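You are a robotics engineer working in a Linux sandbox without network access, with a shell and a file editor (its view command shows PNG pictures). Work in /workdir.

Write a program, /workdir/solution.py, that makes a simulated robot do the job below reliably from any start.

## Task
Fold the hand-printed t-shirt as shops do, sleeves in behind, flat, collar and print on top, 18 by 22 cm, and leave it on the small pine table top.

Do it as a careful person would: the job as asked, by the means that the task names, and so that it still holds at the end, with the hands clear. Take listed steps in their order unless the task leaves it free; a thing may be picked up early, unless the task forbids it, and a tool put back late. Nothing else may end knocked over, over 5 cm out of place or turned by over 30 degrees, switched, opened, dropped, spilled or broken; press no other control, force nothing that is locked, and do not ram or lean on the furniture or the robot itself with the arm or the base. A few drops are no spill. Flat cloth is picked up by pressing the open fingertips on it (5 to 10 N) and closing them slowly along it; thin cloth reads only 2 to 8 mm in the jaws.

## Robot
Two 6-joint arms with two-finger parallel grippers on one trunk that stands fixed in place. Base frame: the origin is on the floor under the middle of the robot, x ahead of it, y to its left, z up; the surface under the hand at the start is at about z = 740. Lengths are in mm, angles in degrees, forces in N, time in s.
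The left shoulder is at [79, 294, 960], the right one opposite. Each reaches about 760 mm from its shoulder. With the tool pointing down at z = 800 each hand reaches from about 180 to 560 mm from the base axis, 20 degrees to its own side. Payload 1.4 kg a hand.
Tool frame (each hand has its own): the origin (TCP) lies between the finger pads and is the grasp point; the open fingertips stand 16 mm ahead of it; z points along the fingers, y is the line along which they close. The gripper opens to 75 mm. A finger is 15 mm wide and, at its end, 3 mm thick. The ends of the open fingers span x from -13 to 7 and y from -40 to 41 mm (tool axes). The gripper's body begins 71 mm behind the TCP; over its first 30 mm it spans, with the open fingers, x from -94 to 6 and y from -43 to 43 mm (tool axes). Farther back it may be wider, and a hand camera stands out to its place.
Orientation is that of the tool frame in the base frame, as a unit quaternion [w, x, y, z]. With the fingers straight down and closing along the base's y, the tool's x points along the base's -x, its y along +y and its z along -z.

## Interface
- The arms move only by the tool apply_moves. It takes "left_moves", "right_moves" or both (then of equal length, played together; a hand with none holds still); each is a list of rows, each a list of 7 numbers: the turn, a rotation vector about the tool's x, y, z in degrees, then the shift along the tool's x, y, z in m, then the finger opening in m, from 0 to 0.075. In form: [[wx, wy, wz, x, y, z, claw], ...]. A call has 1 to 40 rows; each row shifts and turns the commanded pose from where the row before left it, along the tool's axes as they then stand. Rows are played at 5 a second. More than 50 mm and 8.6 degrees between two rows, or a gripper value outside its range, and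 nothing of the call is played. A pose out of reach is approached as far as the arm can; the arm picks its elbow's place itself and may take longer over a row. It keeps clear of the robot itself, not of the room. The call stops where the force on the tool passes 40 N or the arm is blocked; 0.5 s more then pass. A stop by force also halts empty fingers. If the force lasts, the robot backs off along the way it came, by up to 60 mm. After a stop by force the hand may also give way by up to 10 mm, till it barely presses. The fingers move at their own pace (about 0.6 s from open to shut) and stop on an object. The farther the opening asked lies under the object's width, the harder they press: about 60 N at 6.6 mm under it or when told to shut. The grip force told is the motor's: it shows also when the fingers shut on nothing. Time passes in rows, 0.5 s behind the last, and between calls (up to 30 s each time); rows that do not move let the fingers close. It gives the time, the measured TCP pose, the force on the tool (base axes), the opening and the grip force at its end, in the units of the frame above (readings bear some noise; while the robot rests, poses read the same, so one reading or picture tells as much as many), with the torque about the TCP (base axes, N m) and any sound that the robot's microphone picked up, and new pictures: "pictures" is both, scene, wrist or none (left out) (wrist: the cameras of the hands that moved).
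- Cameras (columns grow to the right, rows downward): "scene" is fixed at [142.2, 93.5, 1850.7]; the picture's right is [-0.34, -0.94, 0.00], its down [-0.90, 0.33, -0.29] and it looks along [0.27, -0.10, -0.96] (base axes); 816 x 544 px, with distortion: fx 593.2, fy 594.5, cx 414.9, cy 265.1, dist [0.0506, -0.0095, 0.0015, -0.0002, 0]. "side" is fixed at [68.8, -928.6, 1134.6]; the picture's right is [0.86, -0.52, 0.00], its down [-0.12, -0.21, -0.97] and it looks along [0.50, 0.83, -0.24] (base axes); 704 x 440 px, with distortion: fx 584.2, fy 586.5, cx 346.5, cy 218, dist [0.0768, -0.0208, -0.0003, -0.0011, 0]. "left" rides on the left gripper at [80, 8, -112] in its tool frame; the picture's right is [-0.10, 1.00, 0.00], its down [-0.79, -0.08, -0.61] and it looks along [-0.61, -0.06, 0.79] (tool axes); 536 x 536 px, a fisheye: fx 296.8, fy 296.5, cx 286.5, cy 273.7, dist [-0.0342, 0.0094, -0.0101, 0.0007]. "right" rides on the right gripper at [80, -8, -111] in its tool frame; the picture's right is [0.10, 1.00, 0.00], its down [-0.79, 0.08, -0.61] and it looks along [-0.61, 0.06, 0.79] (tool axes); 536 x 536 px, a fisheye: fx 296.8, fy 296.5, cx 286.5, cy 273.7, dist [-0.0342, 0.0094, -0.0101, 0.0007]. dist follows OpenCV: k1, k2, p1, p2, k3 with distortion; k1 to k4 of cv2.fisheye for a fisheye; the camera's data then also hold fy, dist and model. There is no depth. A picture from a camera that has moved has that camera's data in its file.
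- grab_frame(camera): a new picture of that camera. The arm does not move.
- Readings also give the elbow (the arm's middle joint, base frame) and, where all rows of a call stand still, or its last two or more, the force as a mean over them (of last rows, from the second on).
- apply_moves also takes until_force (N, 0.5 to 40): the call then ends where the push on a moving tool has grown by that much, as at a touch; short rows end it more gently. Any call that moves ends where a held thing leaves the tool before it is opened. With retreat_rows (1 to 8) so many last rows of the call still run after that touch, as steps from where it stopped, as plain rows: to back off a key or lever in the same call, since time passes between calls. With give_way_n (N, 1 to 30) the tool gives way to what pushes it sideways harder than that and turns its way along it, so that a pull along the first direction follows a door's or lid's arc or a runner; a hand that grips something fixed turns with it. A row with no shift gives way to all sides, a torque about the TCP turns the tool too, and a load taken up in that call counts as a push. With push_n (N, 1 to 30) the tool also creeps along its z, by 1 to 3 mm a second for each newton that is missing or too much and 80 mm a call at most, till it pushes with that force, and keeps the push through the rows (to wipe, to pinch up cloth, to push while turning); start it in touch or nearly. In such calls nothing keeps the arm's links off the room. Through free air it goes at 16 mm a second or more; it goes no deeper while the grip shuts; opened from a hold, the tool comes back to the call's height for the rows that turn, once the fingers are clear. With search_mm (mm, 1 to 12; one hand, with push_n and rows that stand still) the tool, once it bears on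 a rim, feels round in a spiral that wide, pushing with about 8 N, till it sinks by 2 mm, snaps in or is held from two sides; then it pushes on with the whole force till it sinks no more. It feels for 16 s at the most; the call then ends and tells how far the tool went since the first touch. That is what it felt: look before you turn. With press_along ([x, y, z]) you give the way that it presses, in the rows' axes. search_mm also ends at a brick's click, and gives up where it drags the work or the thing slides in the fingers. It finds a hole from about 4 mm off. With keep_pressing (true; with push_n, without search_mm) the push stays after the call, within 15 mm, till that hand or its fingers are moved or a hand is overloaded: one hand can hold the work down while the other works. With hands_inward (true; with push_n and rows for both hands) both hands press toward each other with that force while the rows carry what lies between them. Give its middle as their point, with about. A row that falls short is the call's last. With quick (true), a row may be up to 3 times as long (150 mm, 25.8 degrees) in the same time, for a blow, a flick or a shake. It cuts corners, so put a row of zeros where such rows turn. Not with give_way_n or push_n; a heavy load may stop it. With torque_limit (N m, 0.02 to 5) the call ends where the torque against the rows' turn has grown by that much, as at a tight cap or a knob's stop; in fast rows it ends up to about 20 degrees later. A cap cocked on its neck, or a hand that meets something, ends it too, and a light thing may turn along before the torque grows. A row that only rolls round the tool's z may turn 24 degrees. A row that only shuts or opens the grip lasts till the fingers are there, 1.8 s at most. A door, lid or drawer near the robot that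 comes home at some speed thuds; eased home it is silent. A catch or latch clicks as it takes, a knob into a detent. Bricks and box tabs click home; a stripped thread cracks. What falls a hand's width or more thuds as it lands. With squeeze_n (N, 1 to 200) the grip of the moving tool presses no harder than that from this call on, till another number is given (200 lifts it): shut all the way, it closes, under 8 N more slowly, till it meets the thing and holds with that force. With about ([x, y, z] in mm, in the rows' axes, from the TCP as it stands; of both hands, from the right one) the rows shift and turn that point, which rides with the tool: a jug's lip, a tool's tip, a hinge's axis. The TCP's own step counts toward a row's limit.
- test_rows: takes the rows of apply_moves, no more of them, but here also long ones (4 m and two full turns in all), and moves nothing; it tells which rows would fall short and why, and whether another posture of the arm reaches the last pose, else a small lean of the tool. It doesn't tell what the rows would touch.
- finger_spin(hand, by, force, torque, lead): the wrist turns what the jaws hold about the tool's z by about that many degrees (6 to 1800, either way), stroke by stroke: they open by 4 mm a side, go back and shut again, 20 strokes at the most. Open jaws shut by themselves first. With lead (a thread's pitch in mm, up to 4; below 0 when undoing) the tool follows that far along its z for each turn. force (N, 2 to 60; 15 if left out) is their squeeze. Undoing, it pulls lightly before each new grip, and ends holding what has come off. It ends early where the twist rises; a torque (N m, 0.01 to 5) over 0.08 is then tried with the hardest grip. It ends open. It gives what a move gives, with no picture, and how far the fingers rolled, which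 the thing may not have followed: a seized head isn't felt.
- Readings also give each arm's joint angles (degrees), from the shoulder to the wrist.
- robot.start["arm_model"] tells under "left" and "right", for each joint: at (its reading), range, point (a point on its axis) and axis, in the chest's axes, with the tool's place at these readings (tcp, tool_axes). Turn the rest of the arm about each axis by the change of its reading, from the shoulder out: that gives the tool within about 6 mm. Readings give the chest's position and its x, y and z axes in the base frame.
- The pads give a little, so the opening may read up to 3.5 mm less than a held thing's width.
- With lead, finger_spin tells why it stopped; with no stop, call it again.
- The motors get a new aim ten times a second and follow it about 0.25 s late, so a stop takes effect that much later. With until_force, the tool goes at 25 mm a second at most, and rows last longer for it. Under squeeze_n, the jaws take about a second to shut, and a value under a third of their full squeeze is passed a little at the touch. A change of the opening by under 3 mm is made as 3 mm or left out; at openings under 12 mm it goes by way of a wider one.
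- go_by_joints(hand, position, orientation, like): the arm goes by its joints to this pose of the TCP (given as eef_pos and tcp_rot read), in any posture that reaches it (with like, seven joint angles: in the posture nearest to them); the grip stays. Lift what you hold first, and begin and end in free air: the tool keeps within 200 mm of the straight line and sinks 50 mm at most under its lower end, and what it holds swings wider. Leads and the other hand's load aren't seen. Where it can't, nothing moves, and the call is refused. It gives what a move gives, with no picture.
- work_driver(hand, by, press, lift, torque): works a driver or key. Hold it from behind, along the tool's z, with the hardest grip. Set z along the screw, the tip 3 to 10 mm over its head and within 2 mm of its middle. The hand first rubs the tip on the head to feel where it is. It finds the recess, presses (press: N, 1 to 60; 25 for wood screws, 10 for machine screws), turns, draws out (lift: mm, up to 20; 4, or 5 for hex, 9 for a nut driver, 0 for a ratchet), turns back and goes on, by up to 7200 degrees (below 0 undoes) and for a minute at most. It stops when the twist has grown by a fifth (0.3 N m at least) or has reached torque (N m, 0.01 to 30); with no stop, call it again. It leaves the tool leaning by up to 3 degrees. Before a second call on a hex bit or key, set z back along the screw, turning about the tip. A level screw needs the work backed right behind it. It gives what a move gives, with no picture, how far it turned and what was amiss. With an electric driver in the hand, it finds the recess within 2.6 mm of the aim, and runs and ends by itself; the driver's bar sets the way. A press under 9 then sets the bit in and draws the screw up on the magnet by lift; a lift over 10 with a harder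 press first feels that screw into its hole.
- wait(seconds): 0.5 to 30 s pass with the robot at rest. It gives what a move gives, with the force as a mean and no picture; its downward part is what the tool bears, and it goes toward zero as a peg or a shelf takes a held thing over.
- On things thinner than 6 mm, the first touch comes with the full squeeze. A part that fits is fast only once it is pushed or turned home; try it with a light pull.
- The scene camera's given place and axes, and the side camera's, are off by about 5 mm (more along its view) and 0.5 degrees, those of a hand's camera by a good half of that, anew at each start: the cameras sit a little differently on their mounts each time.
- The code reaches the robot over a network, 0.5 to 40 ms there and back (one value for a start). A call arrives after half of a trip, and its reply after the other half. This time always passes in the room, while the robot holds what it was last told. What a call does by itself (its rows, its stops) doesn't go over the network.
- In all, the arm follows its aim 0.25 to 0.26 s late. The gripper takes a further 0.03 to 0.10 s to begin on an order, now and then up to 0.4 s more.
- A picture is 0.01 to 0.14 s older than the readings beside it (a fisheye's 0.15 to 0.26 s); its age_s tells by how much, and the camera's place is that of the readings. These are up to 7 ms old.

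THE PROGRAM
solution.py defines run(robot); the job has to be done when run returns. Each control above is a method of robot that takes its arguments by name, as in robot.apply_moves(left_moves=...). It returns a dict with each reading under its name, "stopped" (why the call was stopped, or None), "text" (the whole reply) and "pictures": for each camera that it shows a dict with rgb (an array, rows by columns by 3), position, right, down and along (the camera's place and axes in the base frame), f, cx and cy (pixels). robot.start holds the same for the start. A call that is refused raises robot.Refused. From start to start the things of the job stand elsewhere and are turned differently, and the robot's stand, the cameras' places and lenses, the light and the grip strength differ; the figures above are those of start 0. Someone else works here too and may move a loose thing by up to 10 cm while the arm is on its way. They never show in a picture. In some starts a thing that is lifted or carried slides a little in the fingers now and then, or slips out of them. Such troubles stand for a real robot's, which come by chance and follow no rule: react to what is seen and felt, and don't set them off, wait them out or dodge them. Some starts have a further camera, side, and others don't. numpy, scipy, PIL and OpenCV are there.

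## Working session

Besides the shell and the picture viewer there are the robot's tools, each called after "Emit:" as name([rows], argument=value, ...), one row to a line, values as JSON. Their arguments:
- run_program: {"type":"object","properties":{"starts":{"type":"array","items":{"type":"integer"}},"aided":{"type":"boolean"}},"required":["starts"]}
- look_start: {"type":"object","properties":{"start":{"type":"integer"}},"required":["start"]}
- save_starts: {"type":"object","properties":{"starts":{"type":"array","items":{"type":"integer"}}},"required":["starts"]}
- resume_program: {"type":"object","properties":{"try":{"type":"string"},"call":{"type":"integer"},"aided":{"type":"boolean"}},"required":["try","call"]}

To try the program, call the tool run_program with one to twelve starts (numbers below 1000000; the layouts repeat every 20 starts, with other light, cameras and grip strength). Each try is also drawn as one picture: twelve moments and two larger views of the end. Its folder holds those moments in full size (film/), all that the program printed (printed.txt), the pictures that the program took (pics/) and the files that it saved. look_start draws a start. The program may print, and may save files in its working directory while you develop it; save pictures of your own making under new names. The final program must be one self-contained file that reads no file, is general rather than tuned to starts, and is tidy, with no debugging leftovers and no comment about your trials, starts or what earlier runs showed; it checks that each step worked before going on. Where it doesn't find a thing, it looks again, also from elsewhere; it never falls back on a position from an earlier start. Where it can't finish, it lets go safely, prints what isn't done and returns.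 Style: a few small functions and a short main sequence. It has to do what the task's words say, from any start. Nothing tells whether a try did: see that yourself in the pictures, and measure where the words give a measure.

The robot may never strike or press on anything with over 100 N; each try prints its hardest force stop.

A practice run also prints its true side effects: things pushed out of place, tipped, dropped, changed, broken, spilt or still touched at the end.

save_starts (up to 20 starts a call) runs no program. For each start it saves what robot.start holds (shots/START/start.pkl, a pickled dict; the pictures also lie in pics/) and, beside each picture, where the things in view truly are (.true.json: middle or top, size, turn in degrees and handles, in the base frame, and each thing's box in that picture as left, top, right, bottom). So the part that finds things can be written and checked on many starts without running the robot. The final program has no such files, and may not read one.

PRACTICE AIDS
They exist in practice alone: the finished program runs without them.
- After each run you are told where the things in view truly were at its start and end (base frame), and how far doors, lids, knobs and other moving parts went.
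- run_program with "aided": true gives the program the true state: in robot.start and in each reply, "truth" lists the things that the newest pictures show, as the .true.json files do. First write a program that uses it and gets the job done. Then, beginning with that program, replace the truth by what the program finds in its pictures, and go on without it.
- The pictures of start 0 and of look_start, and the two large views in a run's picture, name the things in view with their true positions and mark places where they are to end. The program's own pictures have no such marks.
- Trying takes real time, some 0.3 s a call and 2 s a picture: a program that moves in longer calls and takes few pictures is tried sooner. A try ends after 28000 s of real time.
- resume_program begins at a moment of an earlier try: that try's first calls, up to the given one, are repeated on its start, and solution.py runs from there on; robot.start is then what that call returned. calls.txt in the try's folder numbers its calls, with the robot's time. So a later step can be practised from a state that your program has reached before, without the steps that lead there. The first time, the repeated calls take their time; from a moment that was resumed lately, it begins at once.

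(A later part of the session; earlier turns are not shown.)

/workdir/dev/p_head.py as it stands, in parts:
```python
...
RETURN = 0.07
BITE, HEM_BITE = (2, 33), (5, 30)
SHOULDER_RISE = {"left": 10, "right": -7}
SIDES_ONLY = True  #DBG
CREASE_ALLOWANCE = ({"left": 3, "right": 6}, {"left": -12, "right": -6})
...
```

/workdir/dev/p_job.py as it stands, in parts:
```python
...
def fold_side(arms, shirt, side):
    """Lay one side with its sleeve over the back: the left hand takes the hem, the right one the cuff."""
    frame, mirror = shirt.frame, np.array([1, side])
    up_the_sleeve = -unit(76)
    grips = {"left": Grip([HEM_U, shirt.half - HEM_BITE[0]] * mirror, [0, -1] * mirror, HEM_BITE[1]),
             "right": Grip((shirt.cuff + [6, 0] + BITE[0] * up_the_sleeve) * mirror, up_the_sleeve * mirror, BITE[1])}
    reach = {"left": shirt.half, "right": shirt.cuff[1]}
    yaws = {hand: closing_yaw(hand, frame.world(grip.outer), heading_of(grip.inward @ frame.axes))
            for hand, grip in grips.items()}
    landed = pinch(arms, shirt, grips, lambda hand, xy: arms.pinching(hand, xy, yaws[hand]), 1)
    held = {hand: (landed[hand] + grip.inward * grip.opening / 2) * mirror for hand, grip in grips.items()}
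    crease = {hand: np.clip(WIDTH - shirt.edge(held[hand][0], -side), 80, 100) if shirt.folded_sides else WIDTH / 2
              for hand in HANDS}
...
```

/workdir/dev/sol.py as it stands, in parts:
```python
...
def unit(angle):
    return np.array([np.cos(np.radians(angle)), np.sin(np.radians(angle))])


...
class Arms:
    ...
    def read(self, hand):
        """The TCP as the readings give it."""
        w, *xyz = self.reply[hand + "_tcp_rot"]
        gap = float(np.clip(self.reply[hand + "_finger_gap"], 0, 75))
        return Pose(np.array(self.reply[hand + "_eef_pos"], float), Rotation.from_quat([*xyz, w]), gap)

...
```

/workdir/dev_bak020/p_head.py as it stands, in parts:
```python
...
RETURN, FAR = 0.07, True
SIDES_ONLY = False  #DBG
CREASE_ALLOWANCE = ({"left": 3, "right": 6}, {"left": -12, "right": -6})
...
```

```bash
cd /workdir && cat dev/p_move.py && cat dev/build.py && cat dev/variants.txt && cat dev/p_dbg.py
```

```text
# ---------------------------------------------------------------- moving

def above(xy, height):
    return np.array([xy[0], xy[1], TABLE_Z + height])


def tool(yaw, tilt=0.0, towards=0.0):
    """Fingers down and closing across the heading yaw, their ends swung out by tilt towards a heading."""
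    swing = Rotation.from_rotvec(tilt * np.r_[unit(towards - 90), 0], degrees=True)
    return swing * Rotation.from_euler("yz", [180, yaw], degrees=True)


def closing_yaw(hand, xy, closing):
    """Of the two yaws that close the fingers along a heading, the one that faces away from the shoulder."""
    outward = heading_of(xy - SHOULDER[hand])
    return outward + (closing - outward) % 180 - 90


def stretch(hand, tcp):
    """How far the arm's two long links must span for a pose of the TCP."""
    wrist = tcp.tip - tcp.rot.apply([44, 0, 166])
    out, along = wrist[:2] - SHOULDER[hand], tcp.rot.apply([0, 0, 1])
    last = np.array([along[:2] @ out / np.linalg.norm(out), along[2]])
    return np.linalg.norm([np.linalg.norm(out) - 20, wrist[2] - 960] - 74 * last / np.linalg.norm(last))


def near_stand(tcp):
    """Whether the hand's camera would be close to the plate that the arms stand on."""
    x, _, z = tcp.tip + tcp.rot.apply(CAMERA_END)
    return x < STAND_FRONT and z < STAND_TOP


def rows_between(start, end, count):
    """Rows of apply_moves that lead straight from one TCP pose to another."""
    turn = (start.rot.inv() * end.rot).as_rotvec() / count
    step = (end.tip - start.tip) / count / 1000
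    return [[*np.degrees(turn), *(start.rot * Rotation.from_rotvec(k * turn)).inv().apply(step), end.gap / 1000]
            for k in range(count)]


class Arms:
    """Moves the fingertips to poses in the room, allowing for what the readings are off by."""

    def __init__(self, robot):
        self.robot, self.reply = robot, robot.start
        self.aim = {hand: self.read(hand) for hand in HANDS}
        self.error = {hand: np.zeros(6) for hand in HANDS}
        self.leeway = {hand: FIRST_LEEWAY for hand in HANDS}
        self.offsets = {hand: [] for hand in HANDS}
        for hand in HANDS:
            self.find_fingertips(hand)

    def read(self, hand):
        """The TCP as the readings give it."""
        w, *xyz = self.reply[hand + "_tcp_rot"]
        gap = float(np.clip(self.reply[hand + "_finger_gap"], 0, 75))
        return Pose(np.array(self.reply[hand + "_eef_pos"], float), Rotation.from_quat([*xyz, w]), gap)

    def fingertips(self, hand):
        return TIP + np.median(self.offsets[hand] or [np.zeros(3)], axis=0)

    def in_room(self, hand, tcp):
        shift, turn = self.error[hand][:3], Rotation.from_rotvec(self.error[hand][3:], degrees=True)
        return Pose(tcp.tip + tcp.rot.apply(self.fingertips(hand)) + shift, turn * tcp.rot, tcp.gap)

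    def in_readings(self, hand, pose):
        rot = Rotation.from_rotvec(-self.error[hand][3:], degrees=True) * pose.rot
        return Pose(pose.tip - self.error[hand][:3] - rot.apply(self.fingertips(hand)), rot, pose.gap)

    def actual(self, hand):
        return self.in_room(hand, self.read(hand))

    def aimed(self, hand):
        return self.in_room(hand, self.aim[hand])

    def lag(self, hand):
        """How far the fingertips are short of their aim."""
        return self.aimed(hand).tip - self.actual(hand).tip

    def reaching(self, hand, tip, yaw, least_tilt=0):
        """The most upright pose of the shut hand, with this yaw, that reaches a point."""
        for tilt in range(least_tilt, MAX_TILT + 1):
            pose = Pose(tip, tool(yaw, tilt, heading_of(tip[:2] - SHOULDER[hand])), 0)
            if stretch(hand, self.in_readings(hand, pose)) < EASY_STRETCH:
                break
        return pose

    def pinching(self, hand, xy, yaw):
        """The most upright turn with this yaw, and both fingertips at one height, that reaches a place."""
        for tilt in range(MAX_PINCH_TILT + 1):
            pose = Pose(above(xy, 0), tool(yaw, tilt, yaw), 0)
            if stretch(hand, self.in_readings(hand, pose)) < EASY_STRETCH:
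                break
        return pose.rot

    def within_reach(self, hand, pose):
        """A pose, drawn towards the shoulder as far as the arm's reach demands."""
        back = np.r_[-unit(heading_of(pose.tip[:2] - SHOULDER[hand])), 0]
        return pose._replace(tip=pose.tip + back * max(0, stretch(hand, self.in_readings(hand, pose)) - MAX_STRETCH))

    def follow(self, paths, step=45, **options):
        """Lead each hand through its list of poses; the lists are of one length."""
        rows = {hand: [] for hand in paths}
        for poses in zip(*paths.values()):
            ends = {hand: self.in_readings(hand, pose) for hand, pose in zip(paths, poses)}
            if any(near_stand(end) for end in ends.values()):
                raise Trouble("a hand would come too near the robot's stand")
            count = 1 + int(max(max(np.linalg.norm(end.tip - self.aim[hand].tip) / step,
                                    np.degrees((self.aim[hand].rot.inv() * end.rot).magnitude()) / 8)
                                for hand, end in ends.items()))
            for hand, end in ends.items():
                rows[hand] += rows_between(self.aim[hand], end, count)
                self.aim[hand] = end
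        if "pictures" in options:
            for hand in paths:
                rows[hand] += rows_between(self.aim[hand], self.aim[hand], 2)
        for first in range(0, len(rows[hand]), 40):
            moves = {hand + "_moves": np.array(rows[hand][first:first + 40]).tolist() for hand in paths}
            self.reply = self.robot.apply_moves(**moves, **options)
            log_call(self, paths, options)  #DBG
            stopped = self.reply["stopped"]
            if stopped or "short" in self.reply["text"]:
                self.aim.update({hand: self.read(hand)._replace(gap=self.aim[hand].gap) for hand in paths})
            if stopped:
                raise (Slip if "left the tool" in stopped else Mishap)(stopped)

    def move(self, poses, **options):
        self.follow({hand: [pose] for hand, pose in poses.items()}, **options)

    def steer(self, paths):
        """Follow paths, leading each hand by as much as it lags now."""
        self.follow({hand: [pose._replace(tip=pose.tip + self.lag(hand)) for pose in poses]
                     for hand, poses in paths.items()}, step=25)

    def press(self, paths, force, **options):
        """Follow paths while the fingertips bear on the table."""
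        down = np.mean([self.aim[hand].rot.inv().apply([0, 0, -1]) for hand in paths], axis=0)
        self.follow(paths, push_n=force, press_along=(down / np.linalg.norm(down)).tolist(), **options)
        for hand in paths:
            aim, along = self.aim[hand], self.aim[hand].rot.apply(down)
            crept = (self.read(hand).tip[2] - force / STIFFNESS - aim.tip[2]) / along[2]
            self.aim[hand] = aim._replace(tip=aim.tip + crept * along)

    def touch(self, force):
        """Let both hands sink till they bear on the cloth."""
        for _ in range(8):
            before = {hand: self.read(hand).tip[2] for hand in HANDS}
            self.press({hand: [self.aimed(hand)] * 3 for hand in HANDS}, force)
            if all(before[hand] - self.read(hand).tip[2] < 1.5 and self.actual(hand).tip[2] < TABLE_Z + 18
                   and self.reply[hand + "_wrist_force"][2] > 0.4 * force for hand in HANDS):
                return
        raise Mishap("the hands did not come to bear on the table")

    def level(self, hand, height):
        """Take it that the fingertips are now at this height over the table."""
        self.error[hand][2] += TABLE_Z + height - self.actual(hand).tip[2]

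    def find_fingertips(self, hand):
        tcp = self.read(hand)
        offset = fingertip_offset(self.reply["pictures"][hand], tcp.tip, tcp.rot, tcp.gap) if tcp.gap > 25 else None
        if offset is not None:
            self.offsets[hand].append(offset)

    def calibrate(self, hand, sight):
        """Find from the hand's newest picture where it truly is."""
        self.find_fingertips(hand)
        camera, tcp = self.reply["pictures"][hand], self.read(hand)
        pivot = tcp.tip + tcp.rot.apply(self.fingertips(hand))
        error, agreeing = match_outline(camera, pivot, sight, self.error[hand], self.leeway[hand])
        log("calibrate", hand, error, agreeing)  #DBG
        if agreeing:
            self.error[hand], self.leeway[hand] = error, LATER_LEEWAY

    def rise(self, height, gap=None):
        """Lift both hands straight up to at least this height over the table."""
        poses = {}
        for hand in HANDS:
            aim, tip = self.aimed(hand), self.actual(hand).tip
            pose = Pose(above(tip, max(height, tip[2] - TABLE_Z)), aim.rot, aim.gap if gap is None else gap)
            poses[hand] = self.within_reach(hand, pose)
        self.move(poses, step=25)

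    def go_aside(self, hand):
        """Send a hand to its resting place; tells whether it got there."""
        rest = Pose(PARK * [1, SIDE[hand], 1], tool(50 * SIDE[hand]), self.aim[hand].gap)
        with suppress(self.robot.Refused):
            self.reply = self.robot.go_by_joints(hand=hand, position=rest.tip.tolist(),
                                                 orientation=np.roll(rest.rot.as_quat(), 1).tolist())
        arrived = np.linalg.norm(self.read(hand).tip - rest.tip) < 40
        if not arrived: log("park failed", hand, self.reply["stopped"], self.reply["text"][:300])  #DBG
        self.aim[hand] = rest if arrived else self.read(hand)._replace(gap=rest.gap)
        return arrived

    def park(self):
        """Take the hands out of the scene camera's view of the table, the nearer one first."""
        self.rise(115)
        waiting = sorted(HANDS, key=lambda hand: self.read(hand).tip[0])
        for _ in range(4):
            waiting = [hand for hand in waiting if not self.go_aside(hand)]
            if not waiting:
                return
            self.move({hand: self.aimed(hand)._replace(tip=self.actual(hand).tip + [-15, 45 * SIDE[hand], 25])
                       for hand in waiting})
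        raise Trouble("the hands cannot be taken aside")

    def picture(self, camera):
        return self.robot.grab_frame(camera=camera)["pictures"][camera]
import sys; sys.path.insert(0,'/workdir/dev')
import geo, numpy as np
D='/workdir/dev/'
final='final' in sys.argv
job=[a for a in sys.argv[1:] if a!='final'] or ['p_job']
s=''.join(open(D+n+'.py').read() for n in ['p_head','p_see','p_move']+job)
if final:
    s=''.join(l for l in s.splitlines(True) if '#DBG' not in l)
else:
    L=[]
    for i in range(20):
        h,d,e=geo.frame(geo.truth(i)[1]); L.append([round(float(h[0])),round(float(h[1])),round(float(np.degrees(np.arctan2(d[1],d[0]))),1)])
    s+=open(D+'p_dbg.py').read().replace('@LAYOUTS@',str(L)).replace('@VARIANTS@',open(D+'variants.txt').read())
open('/workdir/solution.py','w').write(s); open(D+'sol.py','w').write(s); compile(s,'s','exec')
{0: {'HEM_BITE': (5, 30)}, 8: {'HEM_BITE': (0, 26)}, 10: {'HEM_BITE': (-4, 30)}, 17: {'HEM_BITE': (5, 30), 'SLACK': {'left': 8, 'right': 14}}, 2: {'HEM_BITE': (0, 26), 'SLACK': {'left': 8, 'right': 14}}, 1: {'HEM_BITE': (-4, 30), 'SLACK': {'left': 8, 'right': 14}}, 18: {'HEM_BITE': (5, 30), 'BITE': (-2, 33)}, 15: {'HEM_BITE': (0, 26), 'BITE': (-2, 33)}, 9: {'HEM_BITE': (-4, 30), 'BITE': (-2, 33)}, 13: {'HEM_BITE': (5, 30), 'BITE': (-2, 33), 'SLACK': {'left': 8, 'right': 14}}, 14: {'HEM_BITE': (0, 26), 'BITE': (-2, 33), 'SLACK': {'left': 8, 'right': 14}}, 19: {'HEM_BITE': (-4, 30), 'BITE': (-2, 33), 'SLACK': {'left': 8, 'right': 14}}}

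import time as _time
np.set_printoptions(precision=1, suppress=True, linewidth=220)
_T0 = _time.time()
_N = [0]
def log(*a):
    with open("log.txt", "a") as f:
        print(*[round(x, 1) if isinstance(x, float) else x for x in a], file=f)
def log_call(arms, paths, options):
    r = arms.reply; _N[0] += 1
    log("[%d] t=%.1f real=%.0f %s stop=%s" % (_N[0], r["time"], _time.time() - _T0, {k: v for k, v in options.items() if k != 'press_along'}, r["stopped"]))
    if 'short' in r['text']: log('   TEXT', [l for l in r['text'].splitlines() if 'short' in l])
    for h in paths:
        a, c = arms.actual(h), arms.aimed(h)
        log("     ", h[0], "tip", a.tip, "off", a.tip - c.tip, np.degrees((a.rot * c.rot.inv()).as_rotvec()), "F", r[h + "_wrist_force"], "gap", r[h + "_finger_gap"])
def snap(arms, *cams):
    for c in cams:
        try: r = arms.robot.grab_frame(camera=c)
        except Exception: continue
        for t in r.get("truth") or []:
            if "shirt" in t["name"] and c == "scene": log("   truth", {k: v for k, v in t.items() if k not in ("name", "box")})
LAYOUTS = @LAYOUTS@
def layout(shirt):
    d = [np.linalg.norm(shirt.frame.origin - l[:2]) + 4 * abs(shirt.frame.heading - l[2]) for l in LAYOUTS]
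    return int(np.argmin(d))

def log_look(shirt, sight, best):
    import copy
    shirt = copy.copy(shirt); shirt.sight, shirt.frame = sight, Frame(best.x[:2], best.x[2]); stray = np.percentile(np.abs(best.fun), 95)
    us = (20, 120, 220, 320, 400)
    try: e = [round(shirt.edge(u, -1) + (shirt.edge(u, 1) if 1 in shirt.folded_sides else 0)) for u in us] if shirt.folded_sides else ""
    except Exception: e = "?"
    save_view(shirt.sight, shirt, "%d_%d" % (len(shirt.folded_sides), round(abs(shirt.frame.heading + 70) / 20)) if shirt.frame.heading > -130 else "turned")
    log("look", shirt.frame.origin, shirt.frame.heading, "stray", stray, e)
def vary(shirt):
    k = layout(shirt); log("layout", k, VARIANTS.get(k)); globals().update(VARIANTS.get(k, {}))
VARIANTS = @VARIANTS@

def save_view(sight, shirt, tag):
    F = shirt.frame if tag != "end" else Frame.placing([225, 0], sight.points.mean(axis=0), shirt.frame.heading + 180)
    uv = np.moveaxis(np.mgrid[480:-30:-1, 290:-290:-1], 0, -1)
    p = (F.world(uv) - GRID_ORIGIN).astype(np.float32)
    cv2.imwrite("view_%s.png" % tag, cv2.remap(sight.rgb[..., ::-1].copy(), p[..., 1], p[..., 0], cv2.INTER_LINEAR))
```

```bash
cd /workdir && cat dev/p_see.py
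```

```text
# ---------------------------------------------------------------- seeing

def project(camera, points):
    """Pixels of base-frame points."""
    axes = np.array([camera["right"], camera["down"], camera["along"]])
    x, y, z = np.moveaxis((points - camera["position"]) @ axes.T, -1, 0)
    k = camera["dist"]
    if camera["model"] == "fisheye":
        r = np.hypot(x, y) + 1e-9
        t = np.arctan2(r, z)
        scale = t * np.polyval([k[3], k[2], k[1], k[0], 1], t * t) / r
        a, b = x * scale, y * scale
    else:
        x, y = x / z, y / z
        r2 = x * x + y * y
        scale = np.polyval([k[4], k[1], k[0], 1], r2)
        a = x * scale + 2 * k[2] * x * y + k[3] * (r2 + 2 * x * x)
        b = y * scale + 2 * k[3] * x * y + k[2] * (r2 + 2 * y * y)
    return np.stack([camera["f"] * a + camera["cx"], camera["fy"] * b + camera["cy"]], -1)


def fisheye_rays(camera, pixels):
    """Base-frame directions of a hand camera's pixels."""
    a = (pixels[:, 0] - camera["cx"]) / camera["f"]
    b = (pixels[:, 1] - camera["cy"]) / camera["fy"]
    k, bent = camera["dist"], np.hypot(a, b) + 1e-9
    t = bent
    for _ in range(8):
        t = bent / np.polyval([k[3], k[2], k[1], k[0], 1], t * t)
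    local = np.stack([np.sin(t) * a / bent, np.sin(t) * b / bent, np.cos(t)], -1)
    return local @ np.array([camera["right"], camera["down"], camera["along"]])


def top_view(camera, z):
    """The picture laid onto the level plane at height z; black where it shows nothing."""
    x, y = np.indices(GRID_SHAPE) + GRID_ORIGIN[:, None, None]
    pixels = project(camera, np.dstack([x, y, np.full(GRID_SHAPE, z)])).astype(np.float32)
    return cv2.remap(np.ascontiguousarray(camera["rgb"]), pixels[..., 0], pixels[..., 1], cv2.INTER_LINEAR)


def paleness(rgb):
    """Blue over red, which is low on wood and high on the cloth, and the red itself."""
    rgb = cv2.GaussianBlur(rgb.astype(np.float32), (0, 0), 1.0)
    return (rgb[..., 2] + 2) / (rgb[..., 0] + 2), rgb[..., 0]


def split_level(values):
    """The paleness that parts wood from cloth."""
    return cv2.threshold(np.clip(values * 200, 0, 255).astype(np.uint8), 0, 255, cv2.THRESH_OTSU)[0] / 200


def disc(radius):
    return cv2.getStructuringElement(cv2.MORPH_ELLIPSE, (2 * radius + 1, 2 * radius + 1))


def grown(mask, radius):
    """A mask widened by radius, or narrowed where that is below 0."""
    change = cv2.dilate if radius > 0 else cv2.erode
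    return change(mask.astype(np.uint8), disc(abs(radius))) > 0


def signed_distance(mask):
    """Distance from a mask's outline, above 0 inside it."""
    inside, outside = (cv2.distanceTransform(m.astype(np.uint8), cv2.DIST_L2, cv2.DIST_MASK_PRECISE)
                       for m in (mask, ~mask))
    return cv2.GaussianBlur(np.where(mask, inside - 0.5, 0.5 - outside).astype(float), (0, 0), 1.0)


def sample(grid, points):
    """Values of a top-view array at base-frame points."""
    return ndimage.map_coordinates(grid, (points[:, :2] - GRID_ORIGIN).T, order=1, mode="nearest")


def extent(mask):
    """The rows at which a mask's columns mostly begin and end."""
    return int(np.median(mask.argmax(axis=0))), len(mask) - int(np.percentile(mask[::-1].argmax(axis=0), 25))


class Sight:
    """The shirt as a camera shows it: the pale patch that wood surrounds, on the table top if that is known."""

    def __init__(self, camera, z, table=True):
        self.z, self.rgb = z, top_view(camera, z)
        pale, red = paleness(self.rgb)
        shown = grown(self.rgb.any(axis=2), -3)
        lit = shown & (red > 0.5 * np.percentile(red[shown], 90))
        self.level = split_level(pale[lit])
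        self.wood = lit & table & (pale < self.level)
        labels, _ = ndimage.label(grown(grown(lit & table & (pale >= self.level), -4), 4))
        best, self.mask = 0, None
        for label in np.nonzero(np.bincount(labels.ravel())[1:] > 8000)[0] + 1:
            patch = ndimage.binary_fill_holes(labels == label)
            share = self.wood[grown(patch, 12) & ~grown(patch, 6) & table].mean()
            off = np.linalg.norm(np.argwhere(patch).mean(axis=0) + GRID_ORIGIN - WORK_MIDDLE)
            score = share ** 4 * patch.sum() / (1 + (off / 200) ** 2)
            if share > 0.6 and score > best:
                best, self.mask = score, patch
        if self.mask is None:
            raise Trouble("the shirt is not in view")
        self.points = np.argwhere(self.mask) + GRID_ORIGIN
        self.depth = signed_distance(self.mask)
        self.clear = grown(grown(self.wood | self.mask, 5), -12)
        self.outline = np.argwhere(self.mask & ~grown(self.mask, -1) & self.clear) + GRID_ORIGIN

    def table(self):
        """The table top that the shirt lies on, as a mask, and the x of its near edge."""
        green = cv2.GaussianBlur(self.rgb[..., 1], (0, 0), 3)
        ring = self.wood & grown(self.mask, 30)
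        top = grown(self.mask, 8) | (self.wood & (green > 0.75 * np.median(green[ring])))
        labels, _ = ndimage.label(grown(grown(top, -6), 6))
        top = labels == np.bincount(labels[self.mask]).argmax()
        near, far = extent(top[:, self.mask.any(axis=0)])
        right, left = extent(top[self.mask.any(axis=1)].T)
        top[:], top[min(near + 3, int(OVERHANG_X - GRID_ORIGIN[0])):far - 3, right + 3:left - 3] = False, True
        return top, near + GRID_ORIGIN[0]

    def cloth_and_wood(self, camera):
        """Where a newer picture plainly shows cloth, and where wood; the arms are neither."""
        pale, red = paleness(top_view(camera, self.z))
        before = self.rgb[..., 0]
        return ((pale >= self.level) & (red > 0.75 * np.median(before[self.mask])),
                (pale < self.level) & (red > 0.6 * np.median(before[self.wood])))

    def outdated_by(self, camera):
        """Whether a newer picture shows wood where the cloth was."""
        _, wood = self.cloth_and_wood(camera)
        log("bare", round(100 * wood[(self.depth > 7) & (self.depth < 14)].mean(), 1))  #DBG
        return wood[(self.depth > 7) & (self.depth < 14)].mean() > 0.08


def unit(angle):
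    return np.array([np.cos(np.radians(angle)), np.sin(np.radians(angle))])


def heading_of(direction):
    return np.degrees(np.arctan2(direction[1], direction[0]))


def wrapped(angle):
    return (angle + 180) % 360 - 180


class Frame:
    """Where the shirt lies: the middle of its hem and the heading from there to the collar."""

    def __init__(self, origin, heading):
        self.origin, self.heading = np.array(origin, float), heading
        self.axes = np.array([unit(heading), unit(heading + 90)])

    def world(self, uv):
        return self.origin + np.asarray(uv) @ self.axes

    def local(self, xy):
        return (np.asarray(xy) - self.origin) @ self.axes.T

    @classmethod
    def placing(cls, uv, xy, heading):
        """The frame with this heading that puts the shirt's point uv at xy."""
        return cls(np.asarray(xy) - cls((0, 0), heading).world(uv), heading)


def open_shirt_frame(sight):
    """The frame of a shirt that lies open: its line of symmetry, towards the wider end."""
    middle = sight.points.mean(axis=0)

    def mirror_misses(x):
        frame = Frame(middle + x[1] * unit(x[0] + 90), x[0])
        return sample(sight.depth, frame.world(frame.local(sight.outline[::4]) * [1, -1]))

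    heading = min(np.arange(0, 180, 3.0), key=lambda a: np.abs(mirror_misses([a, 0])).mean())
    heading, aside = least_squares(mirror_misses, [heading, 0], loss="soft_l1").x
    middle += aside * unit(heading + 90)
    u, v = Frame(middle, heading).local(sight.points).T
    if u[np.abs(v).argmax()] < 0:
        heading, u = heading + 180, -u
    return Frame(middle + np.percentile(u, 0.2) * unit(heading), wrapped(heading))


class Shirt:
    """The measures of the open shirt and its table, taken once, and its frame as last seen."""

    def __init__(self, sight):
        self.frame = open_shirt_frame(sight)
        points = self.frame.local(sight.points)
        u, v = points[:, 0], np.abs(points[:, 1])
        if not (350 < u.max() < 550 and 180 < v.max() < 300):
            raise Trouble("no open shirt is in view")
        self.length = u.max()
        self.half = np.percentile(v[u < 0.4 * self.length], 99.5)
        self.cuff = np.array([u[v > v.max() - 3].mean(), v.max()])
        self.pattern = Frame((200, -100), 0)
        flat = np.zeros(GRID_SHAPE, np.uint8)
        for side in (1, -1):
            flat[tuple(np.round(self.pattern.world(points * [1, side]) - GRID_ORIGIN).astype(int).T)] = 1
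        self.depth = signed_distance(grown(grown(flat, 2), -2))
        self.sight, self.folded_sides = sight, []
        self.table, self.table_front = sight.table()

    def inside(self, uv, crease):
        """How far points lie inside the outline, with the folded sides creased that far from the middle."""
        depth = sample(self.depth, self.pattern.world(uv))
        for side in self.folded_sides:
            depth = np.minimum(depth, crease - side * uv[:, 1])
        return depth

    def locate(self, sight):
        """Fit the frame to a new sight, whose outline has to be the expected one."""
        def misses(x):
            return self.inside(Frame(x[:2], x[2]).local(sight.outline[::3]), x[3])

        grid = np.argwhere(np.ones((100, 120))) * 5.0 - [20, 300]
        middle = grid[self.inside(grid, WIDTH / 2) > 0].mean(axis=0)
        guesses = [Frame.placing(middle, sight.points.mean(axis=0), self.frame.heading + turn) for turn in (0, -25, 25)]
        best = min((least_squares(misses, [*guess.origin, guess.heading, WIDTH / 2], loss="soft_l1", f_scale=2)
                    for guess in guesses), key=lambda fit: fit.cost)
        log_look(self, sight, best)  #DBG
        if np.percentile(np.abs(best.fun), 95) > 22 + 6 * len(self.folded_sides):
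            raise Trouble("the shirt does not lie flat in the shape it should have")
        self.sight, self.frame = sight, Frame(best.x[:2], best.x[2])

    def edge(self, u, side):
        """How far from the middle the cloth reaches to one side, at this distance from the hem."""
        points = self.frame.local(self.sight.points)
        return np.percentile(side * points[np.abs(points[:, 0] - u) < 8, 1], 99.5)

    def shoulder(self, side):
        """Where one upper corner of the folded strip lies."""
        points = self.frame.local(self.sight.points)
        points = points[points[:, 0] > points[:, 0].max() - 70]
        outward = points @ unit(55 * side)
        return self.frame.world(points[outward > outward.max() - 3].mean(axis=0))

    def follow_lower_half(self):
        """Set the frame along the lower half of the folded strip, which may lie bent."""
        u = self.frame.local(self.sight.points)[:, 0]
        low, high = (self.sight.points[np.abs(u - middle) < 30].mean(axis=0) for middle in (60, 200))
        self.frame = Frame.placing([60, 0], low, heading_of(high - low))

    def dragged_hem(self, camera, expected):
        """Where the hem's middle lies after the folded strip was dragged by about the expected length."""
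        cloth, wood = self.sight.cloth_and_wood(camera)
        points = self.frame.local(np.argwhere(grown(cloth, 1) & grown(wood, 1))[::2] + GRID_ORIGIN)
        half = (self.edge(40, 1) + self.edge(40, -1)) / 2
        guess = np.array([expected, (self.edge(expected, 1) - self.edge(expected, -1)) / 2, 0])

        def misses(x, points):
            u, v = Frame(x[:2], x[2]).local(points).T
            return np.minimum(u, half - np.abs(v))

        x, points = guess, points[points[:, 0] < expected + 80]
        for gate in (45, 20, 8):
            near = points[np.abs(misses(x, points)) < gate]
            x = least_squares(lambda y: np.r_[misses(y, near) / 3, (y - guess) / [12, 4, 3]], x, loss="soft_l1").x
        log("   hemfit", guess, x, len(near))  #DBG
        return self.frame.world(x[:2])


class Packet:
    """The folded shirt: its frame (u runs towards the fold), its size, and how far from the fold its print shows."""

    def __init__(self, sight):
        pale = paleness(sight.rgb)[0][sight.mask]
        blue = sight.points[pale > 1.3 * np.median(pale)]
        if len(blue) < 1000:
            raise Trouble("the print is not on top")
        middle, _, angle = cv2.minAreaRect(sight.points.astype(np.float32))
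        heading = angle + 90 * round((heading_of(blue.mean(axis=0) - middle) - angle) / 90)
        self.length, self.width = np.ptp(Frame(middle, heading).local(sight.points), axis=0)
        self.frame = Frame.placing([self.length / 2, 0], middle, heading)
        self.print_reach = self.length - np.percentile(self.frame.local(blue)[:, 0], 1)


def cloth_edges(camera):
    """Pixels where cloth meets wood in a hand's picture, and their steps towards the cloth."""
    pale, red = paleness(camera["rgb"])
    lit = grown(red > 0.4 * np.percentile(red, 90), -3)
    cloth = pale > split_level(pale[lit])
    slope = np.dstack(np.gradient(cv2.GaussianBlur(pale, (0, 0), 1.2))[::-1])
    steep = np.linalg.norm(slope, axis=2)
    edge = cloth & ~grown(cloth, -1) & lit & (steep > 0.03)
    inward = slope[edge] / steep[edge][:, None]
    return (np.argwhere(edge)[:, ::-1] - 0.5 * inward)[::2], inward[::2]


def match_outline(camera, pivot, sight, guess, leeway):
    """Shift and turn (about pivot) a hand's camera until the cloth's edges lie on the sight's outline.

    Gives these six numbers and how many edge pixels agree with them.
    """
    pixels, inward = cloth_edges(camera)
    rays, inner = fisheye_rays(camera, pixels), fisheye_rays(camera, pixels + inward)

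    def hits(x, directions):
        turn = Rotation.from_rotvec(x[3:], degrees=True)
        eye, directions = pivot + x[:3] + turn.apply(camera["position"] - pivot), turn.apply(directions)
        return eye + directions * ((sight.z - eye[2]) / np.minimum(directions[:, 2:], -0.02))

    x = np.array(guess, float)
    for gate in (30, 15, 8, 4, 4):
        on, within = hits(x, rays), hits(x, inner)
        pixel = np.maximum(np.linalg.norm(within - on, axis=1), 0.6)
        miss = sample(sight.depth, on) / pixel
        use = (sample(sight.depth, within) / pixel - miss > 0.4) & (np.abs(miss) < gate) & (pixel < 4)
        use &= sample(sight.clear.astype(np.float32), on) > 0.5
        if use.sum() < 30:
            return np.array(guess, float), 0

        def misses(y):
            edge = sample(sight.depth, hits(y, rays[use])) / pixel[use]
            return np.r_[0.25 * edge / (1 + (4 * edge / gate) ** 2) ** 0.25, (y - guess) / leeway]

        x = least_squares(misses, x, max_nfev=20).x
    return x, int(use.sum())


def fingertip_offset(camera, tcp, rot, gap):
    """How far from their nominal place (tool axes) the hand's camera shows the fingertips."""
    red, found = cv2.GaussianBlur(camera["rgb"][..., 0].astype(np.float32), (0, 0), 0.7), []
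    for side in (1, -1):
        nominal = np.array([5.0, side * (gap / 2 + 2), TIP[2]])
        column, row = np.round(project(camera, tcp + rot.apply(nominal))).astype(int) - 28
        window = red[row:row + 56, column:column + 56]
        low, high = np.percentile(window, 3), np.percentile(window[:10], 20)
        dark = np.argwhere(window < low + 0.35 * (high - low))
        if high < 2 * low or dark[:, 0].min() == 0:
            return None
        end = dark[dark[:, 0] < dark[:, 0].min() + 3]
        pixel = np.array([[column + end[:, 1].mean(), row + end[:, 0].min()]])
        ray, eye = rot.inv().apply(fisheye_rays(camera, pixel)[0]), rot.inv().apply(camera["position"] - tcp)
        found.append(eye + ray * (TIP[2] - eye[2]) / ray[2] - nominal)
    return np.mean(found, axis=0) if np.linalg.norm(found[0] - found[1]) < 4 else None
```

```bash
cd /workdir && cp -r dev dev_bak023 2>/dev/null; python3 - <<'E'
import re
p='dev/p_head.py'; s=open(p).read()
s=s.replace('BITE, HEM_BITE = (2, 33), (5, 30)','CUFF_BITE, HEM_BITE = ((2, 33), (8, 33)), (5, 30)').replace('SIDES_ONLY = True','SIDES_ONLY = False')
open(p,'w').write(s)
p='dev/p_job.py'; s=open(p).read()
s=s.replace('''    up_the_sleeve = -unit(76)
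''','''    up_the_sleeve, BITE = -unit(76), CUFF_BITE[len(shirt.folded_sides)]
''')
open(p,'w').write(s)
A={'CUFF_BITE':((2,33),(6,33))};B={'CUFF_BITE':((2,33),(9,33))};C={'CUFF_BITE':((2,33),(7,28))}
V={0:A,8:B,10:C,17:A,2:B,1:C,18:A,15:B,9:C,13:A,14:B,19:C}
open('dev/variants.txt','w').write(str(V))
E
python3 dev/build.py; cat dev/dig.sh; cat dev/t8.py
```

```text
#!/bin/bash
# usage: dig.sh RUN [starts] : one line per start
cd /workdir; r=$1; shift
for d in $(if [ $# -gt 0 ]; then for s in $@; do echo runs/${r}_start$s; done; else ls -d runs/${r}_* | sort -t t -k3 -n; fi); do
echo -n "${d##*start}: "
grep -E "^look|GAPS|MISHAP|TROUBLE|CRASH|PACKET|TEXT|refused|crease|truth|park failed" $d/log.txt | sed -E "s/look \[[^]]*\] [-0-9.]+ stray/L/; s/.*top_z': ([0-9]+).*/z\1/; s/ +GAPS /G/; s/ +crease.*//; s/MISHAP the hands did not.*/NOTOUCH/; s/TROUBLE the shirt does not.*/STRAY/; s/ +TEXT.*/short/; s/, / /g; s/\.[0-9]? +([^ ])/ \1/g" | tr -s ' ' | tr '\n' ' ' | cut -c1-600; echo
done
import sys; sys.path.insert(0,'/workdir/dev')
import glob, json, cv2, numpy as np, pickle
from mont import mont
from sol import *
def cam(f):
    c=json.load(open(f[:-4]+'.json')); c={k:(np.array(v) if isinstance(v,list) else v) for k,v in c.items()}; c['rgb']=cv2.imread(f)[...,::-1].copy(); return c
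ims=[]
args=sys.argv[1:]; idx=-1
if args[0].lstrip('-').isdigit() and args[0][0]=='-': idx=int(args.pop(0))
if len(args)==1 and '_' not in args[0]: args=sorted([d.split('/')[-1] for d in glob.glob(f'/workdir/runs/{args[0]}_*')],key=lambda d:int(d.split('start')[1]))
for d in args:
    fs=sorted(glob.glob(f'/workdir/runs/{d}/pics/*_scene.png'))
    table=Sight(cam(fs[1]),743).table()[0]
    try: s=Sight(cam(fs[idx]),743,table)
    except Trouble: continue
    try: P=Packet(s)
    except Trouble: continue
    F=Frame(P.frame.world([P.length/2,0]),P.frame.heading+180)
    uv=np.moveaxis(np.mgrid[140:-140:-0.5,130:-130:-0.5],0,-1); p=(F.world(uv)-GRID_ORIGIN).astype(np.float32)
    im=cv2.remap(s.rgb[...,::-1].copy(),p[...,1],p[...,0],cv2.INTER_CUBIC)
    g=cv2.GaussianBlur(im,(0,0),10); im=cv2.addWeighted(im,1.8,g,-0.95,0)
    t='%s %.0f x %.0f p%.0f'%(d,P.width,P.length,P.print_reach); print(t,end='; ')
    cv2.putText(im,t,(4,20),0,0.8,(255,0,0),2); ims.append(im)
mont(ims,'/workdir/dev/a.png',6 if len(ims)>10 else 5,300)
```

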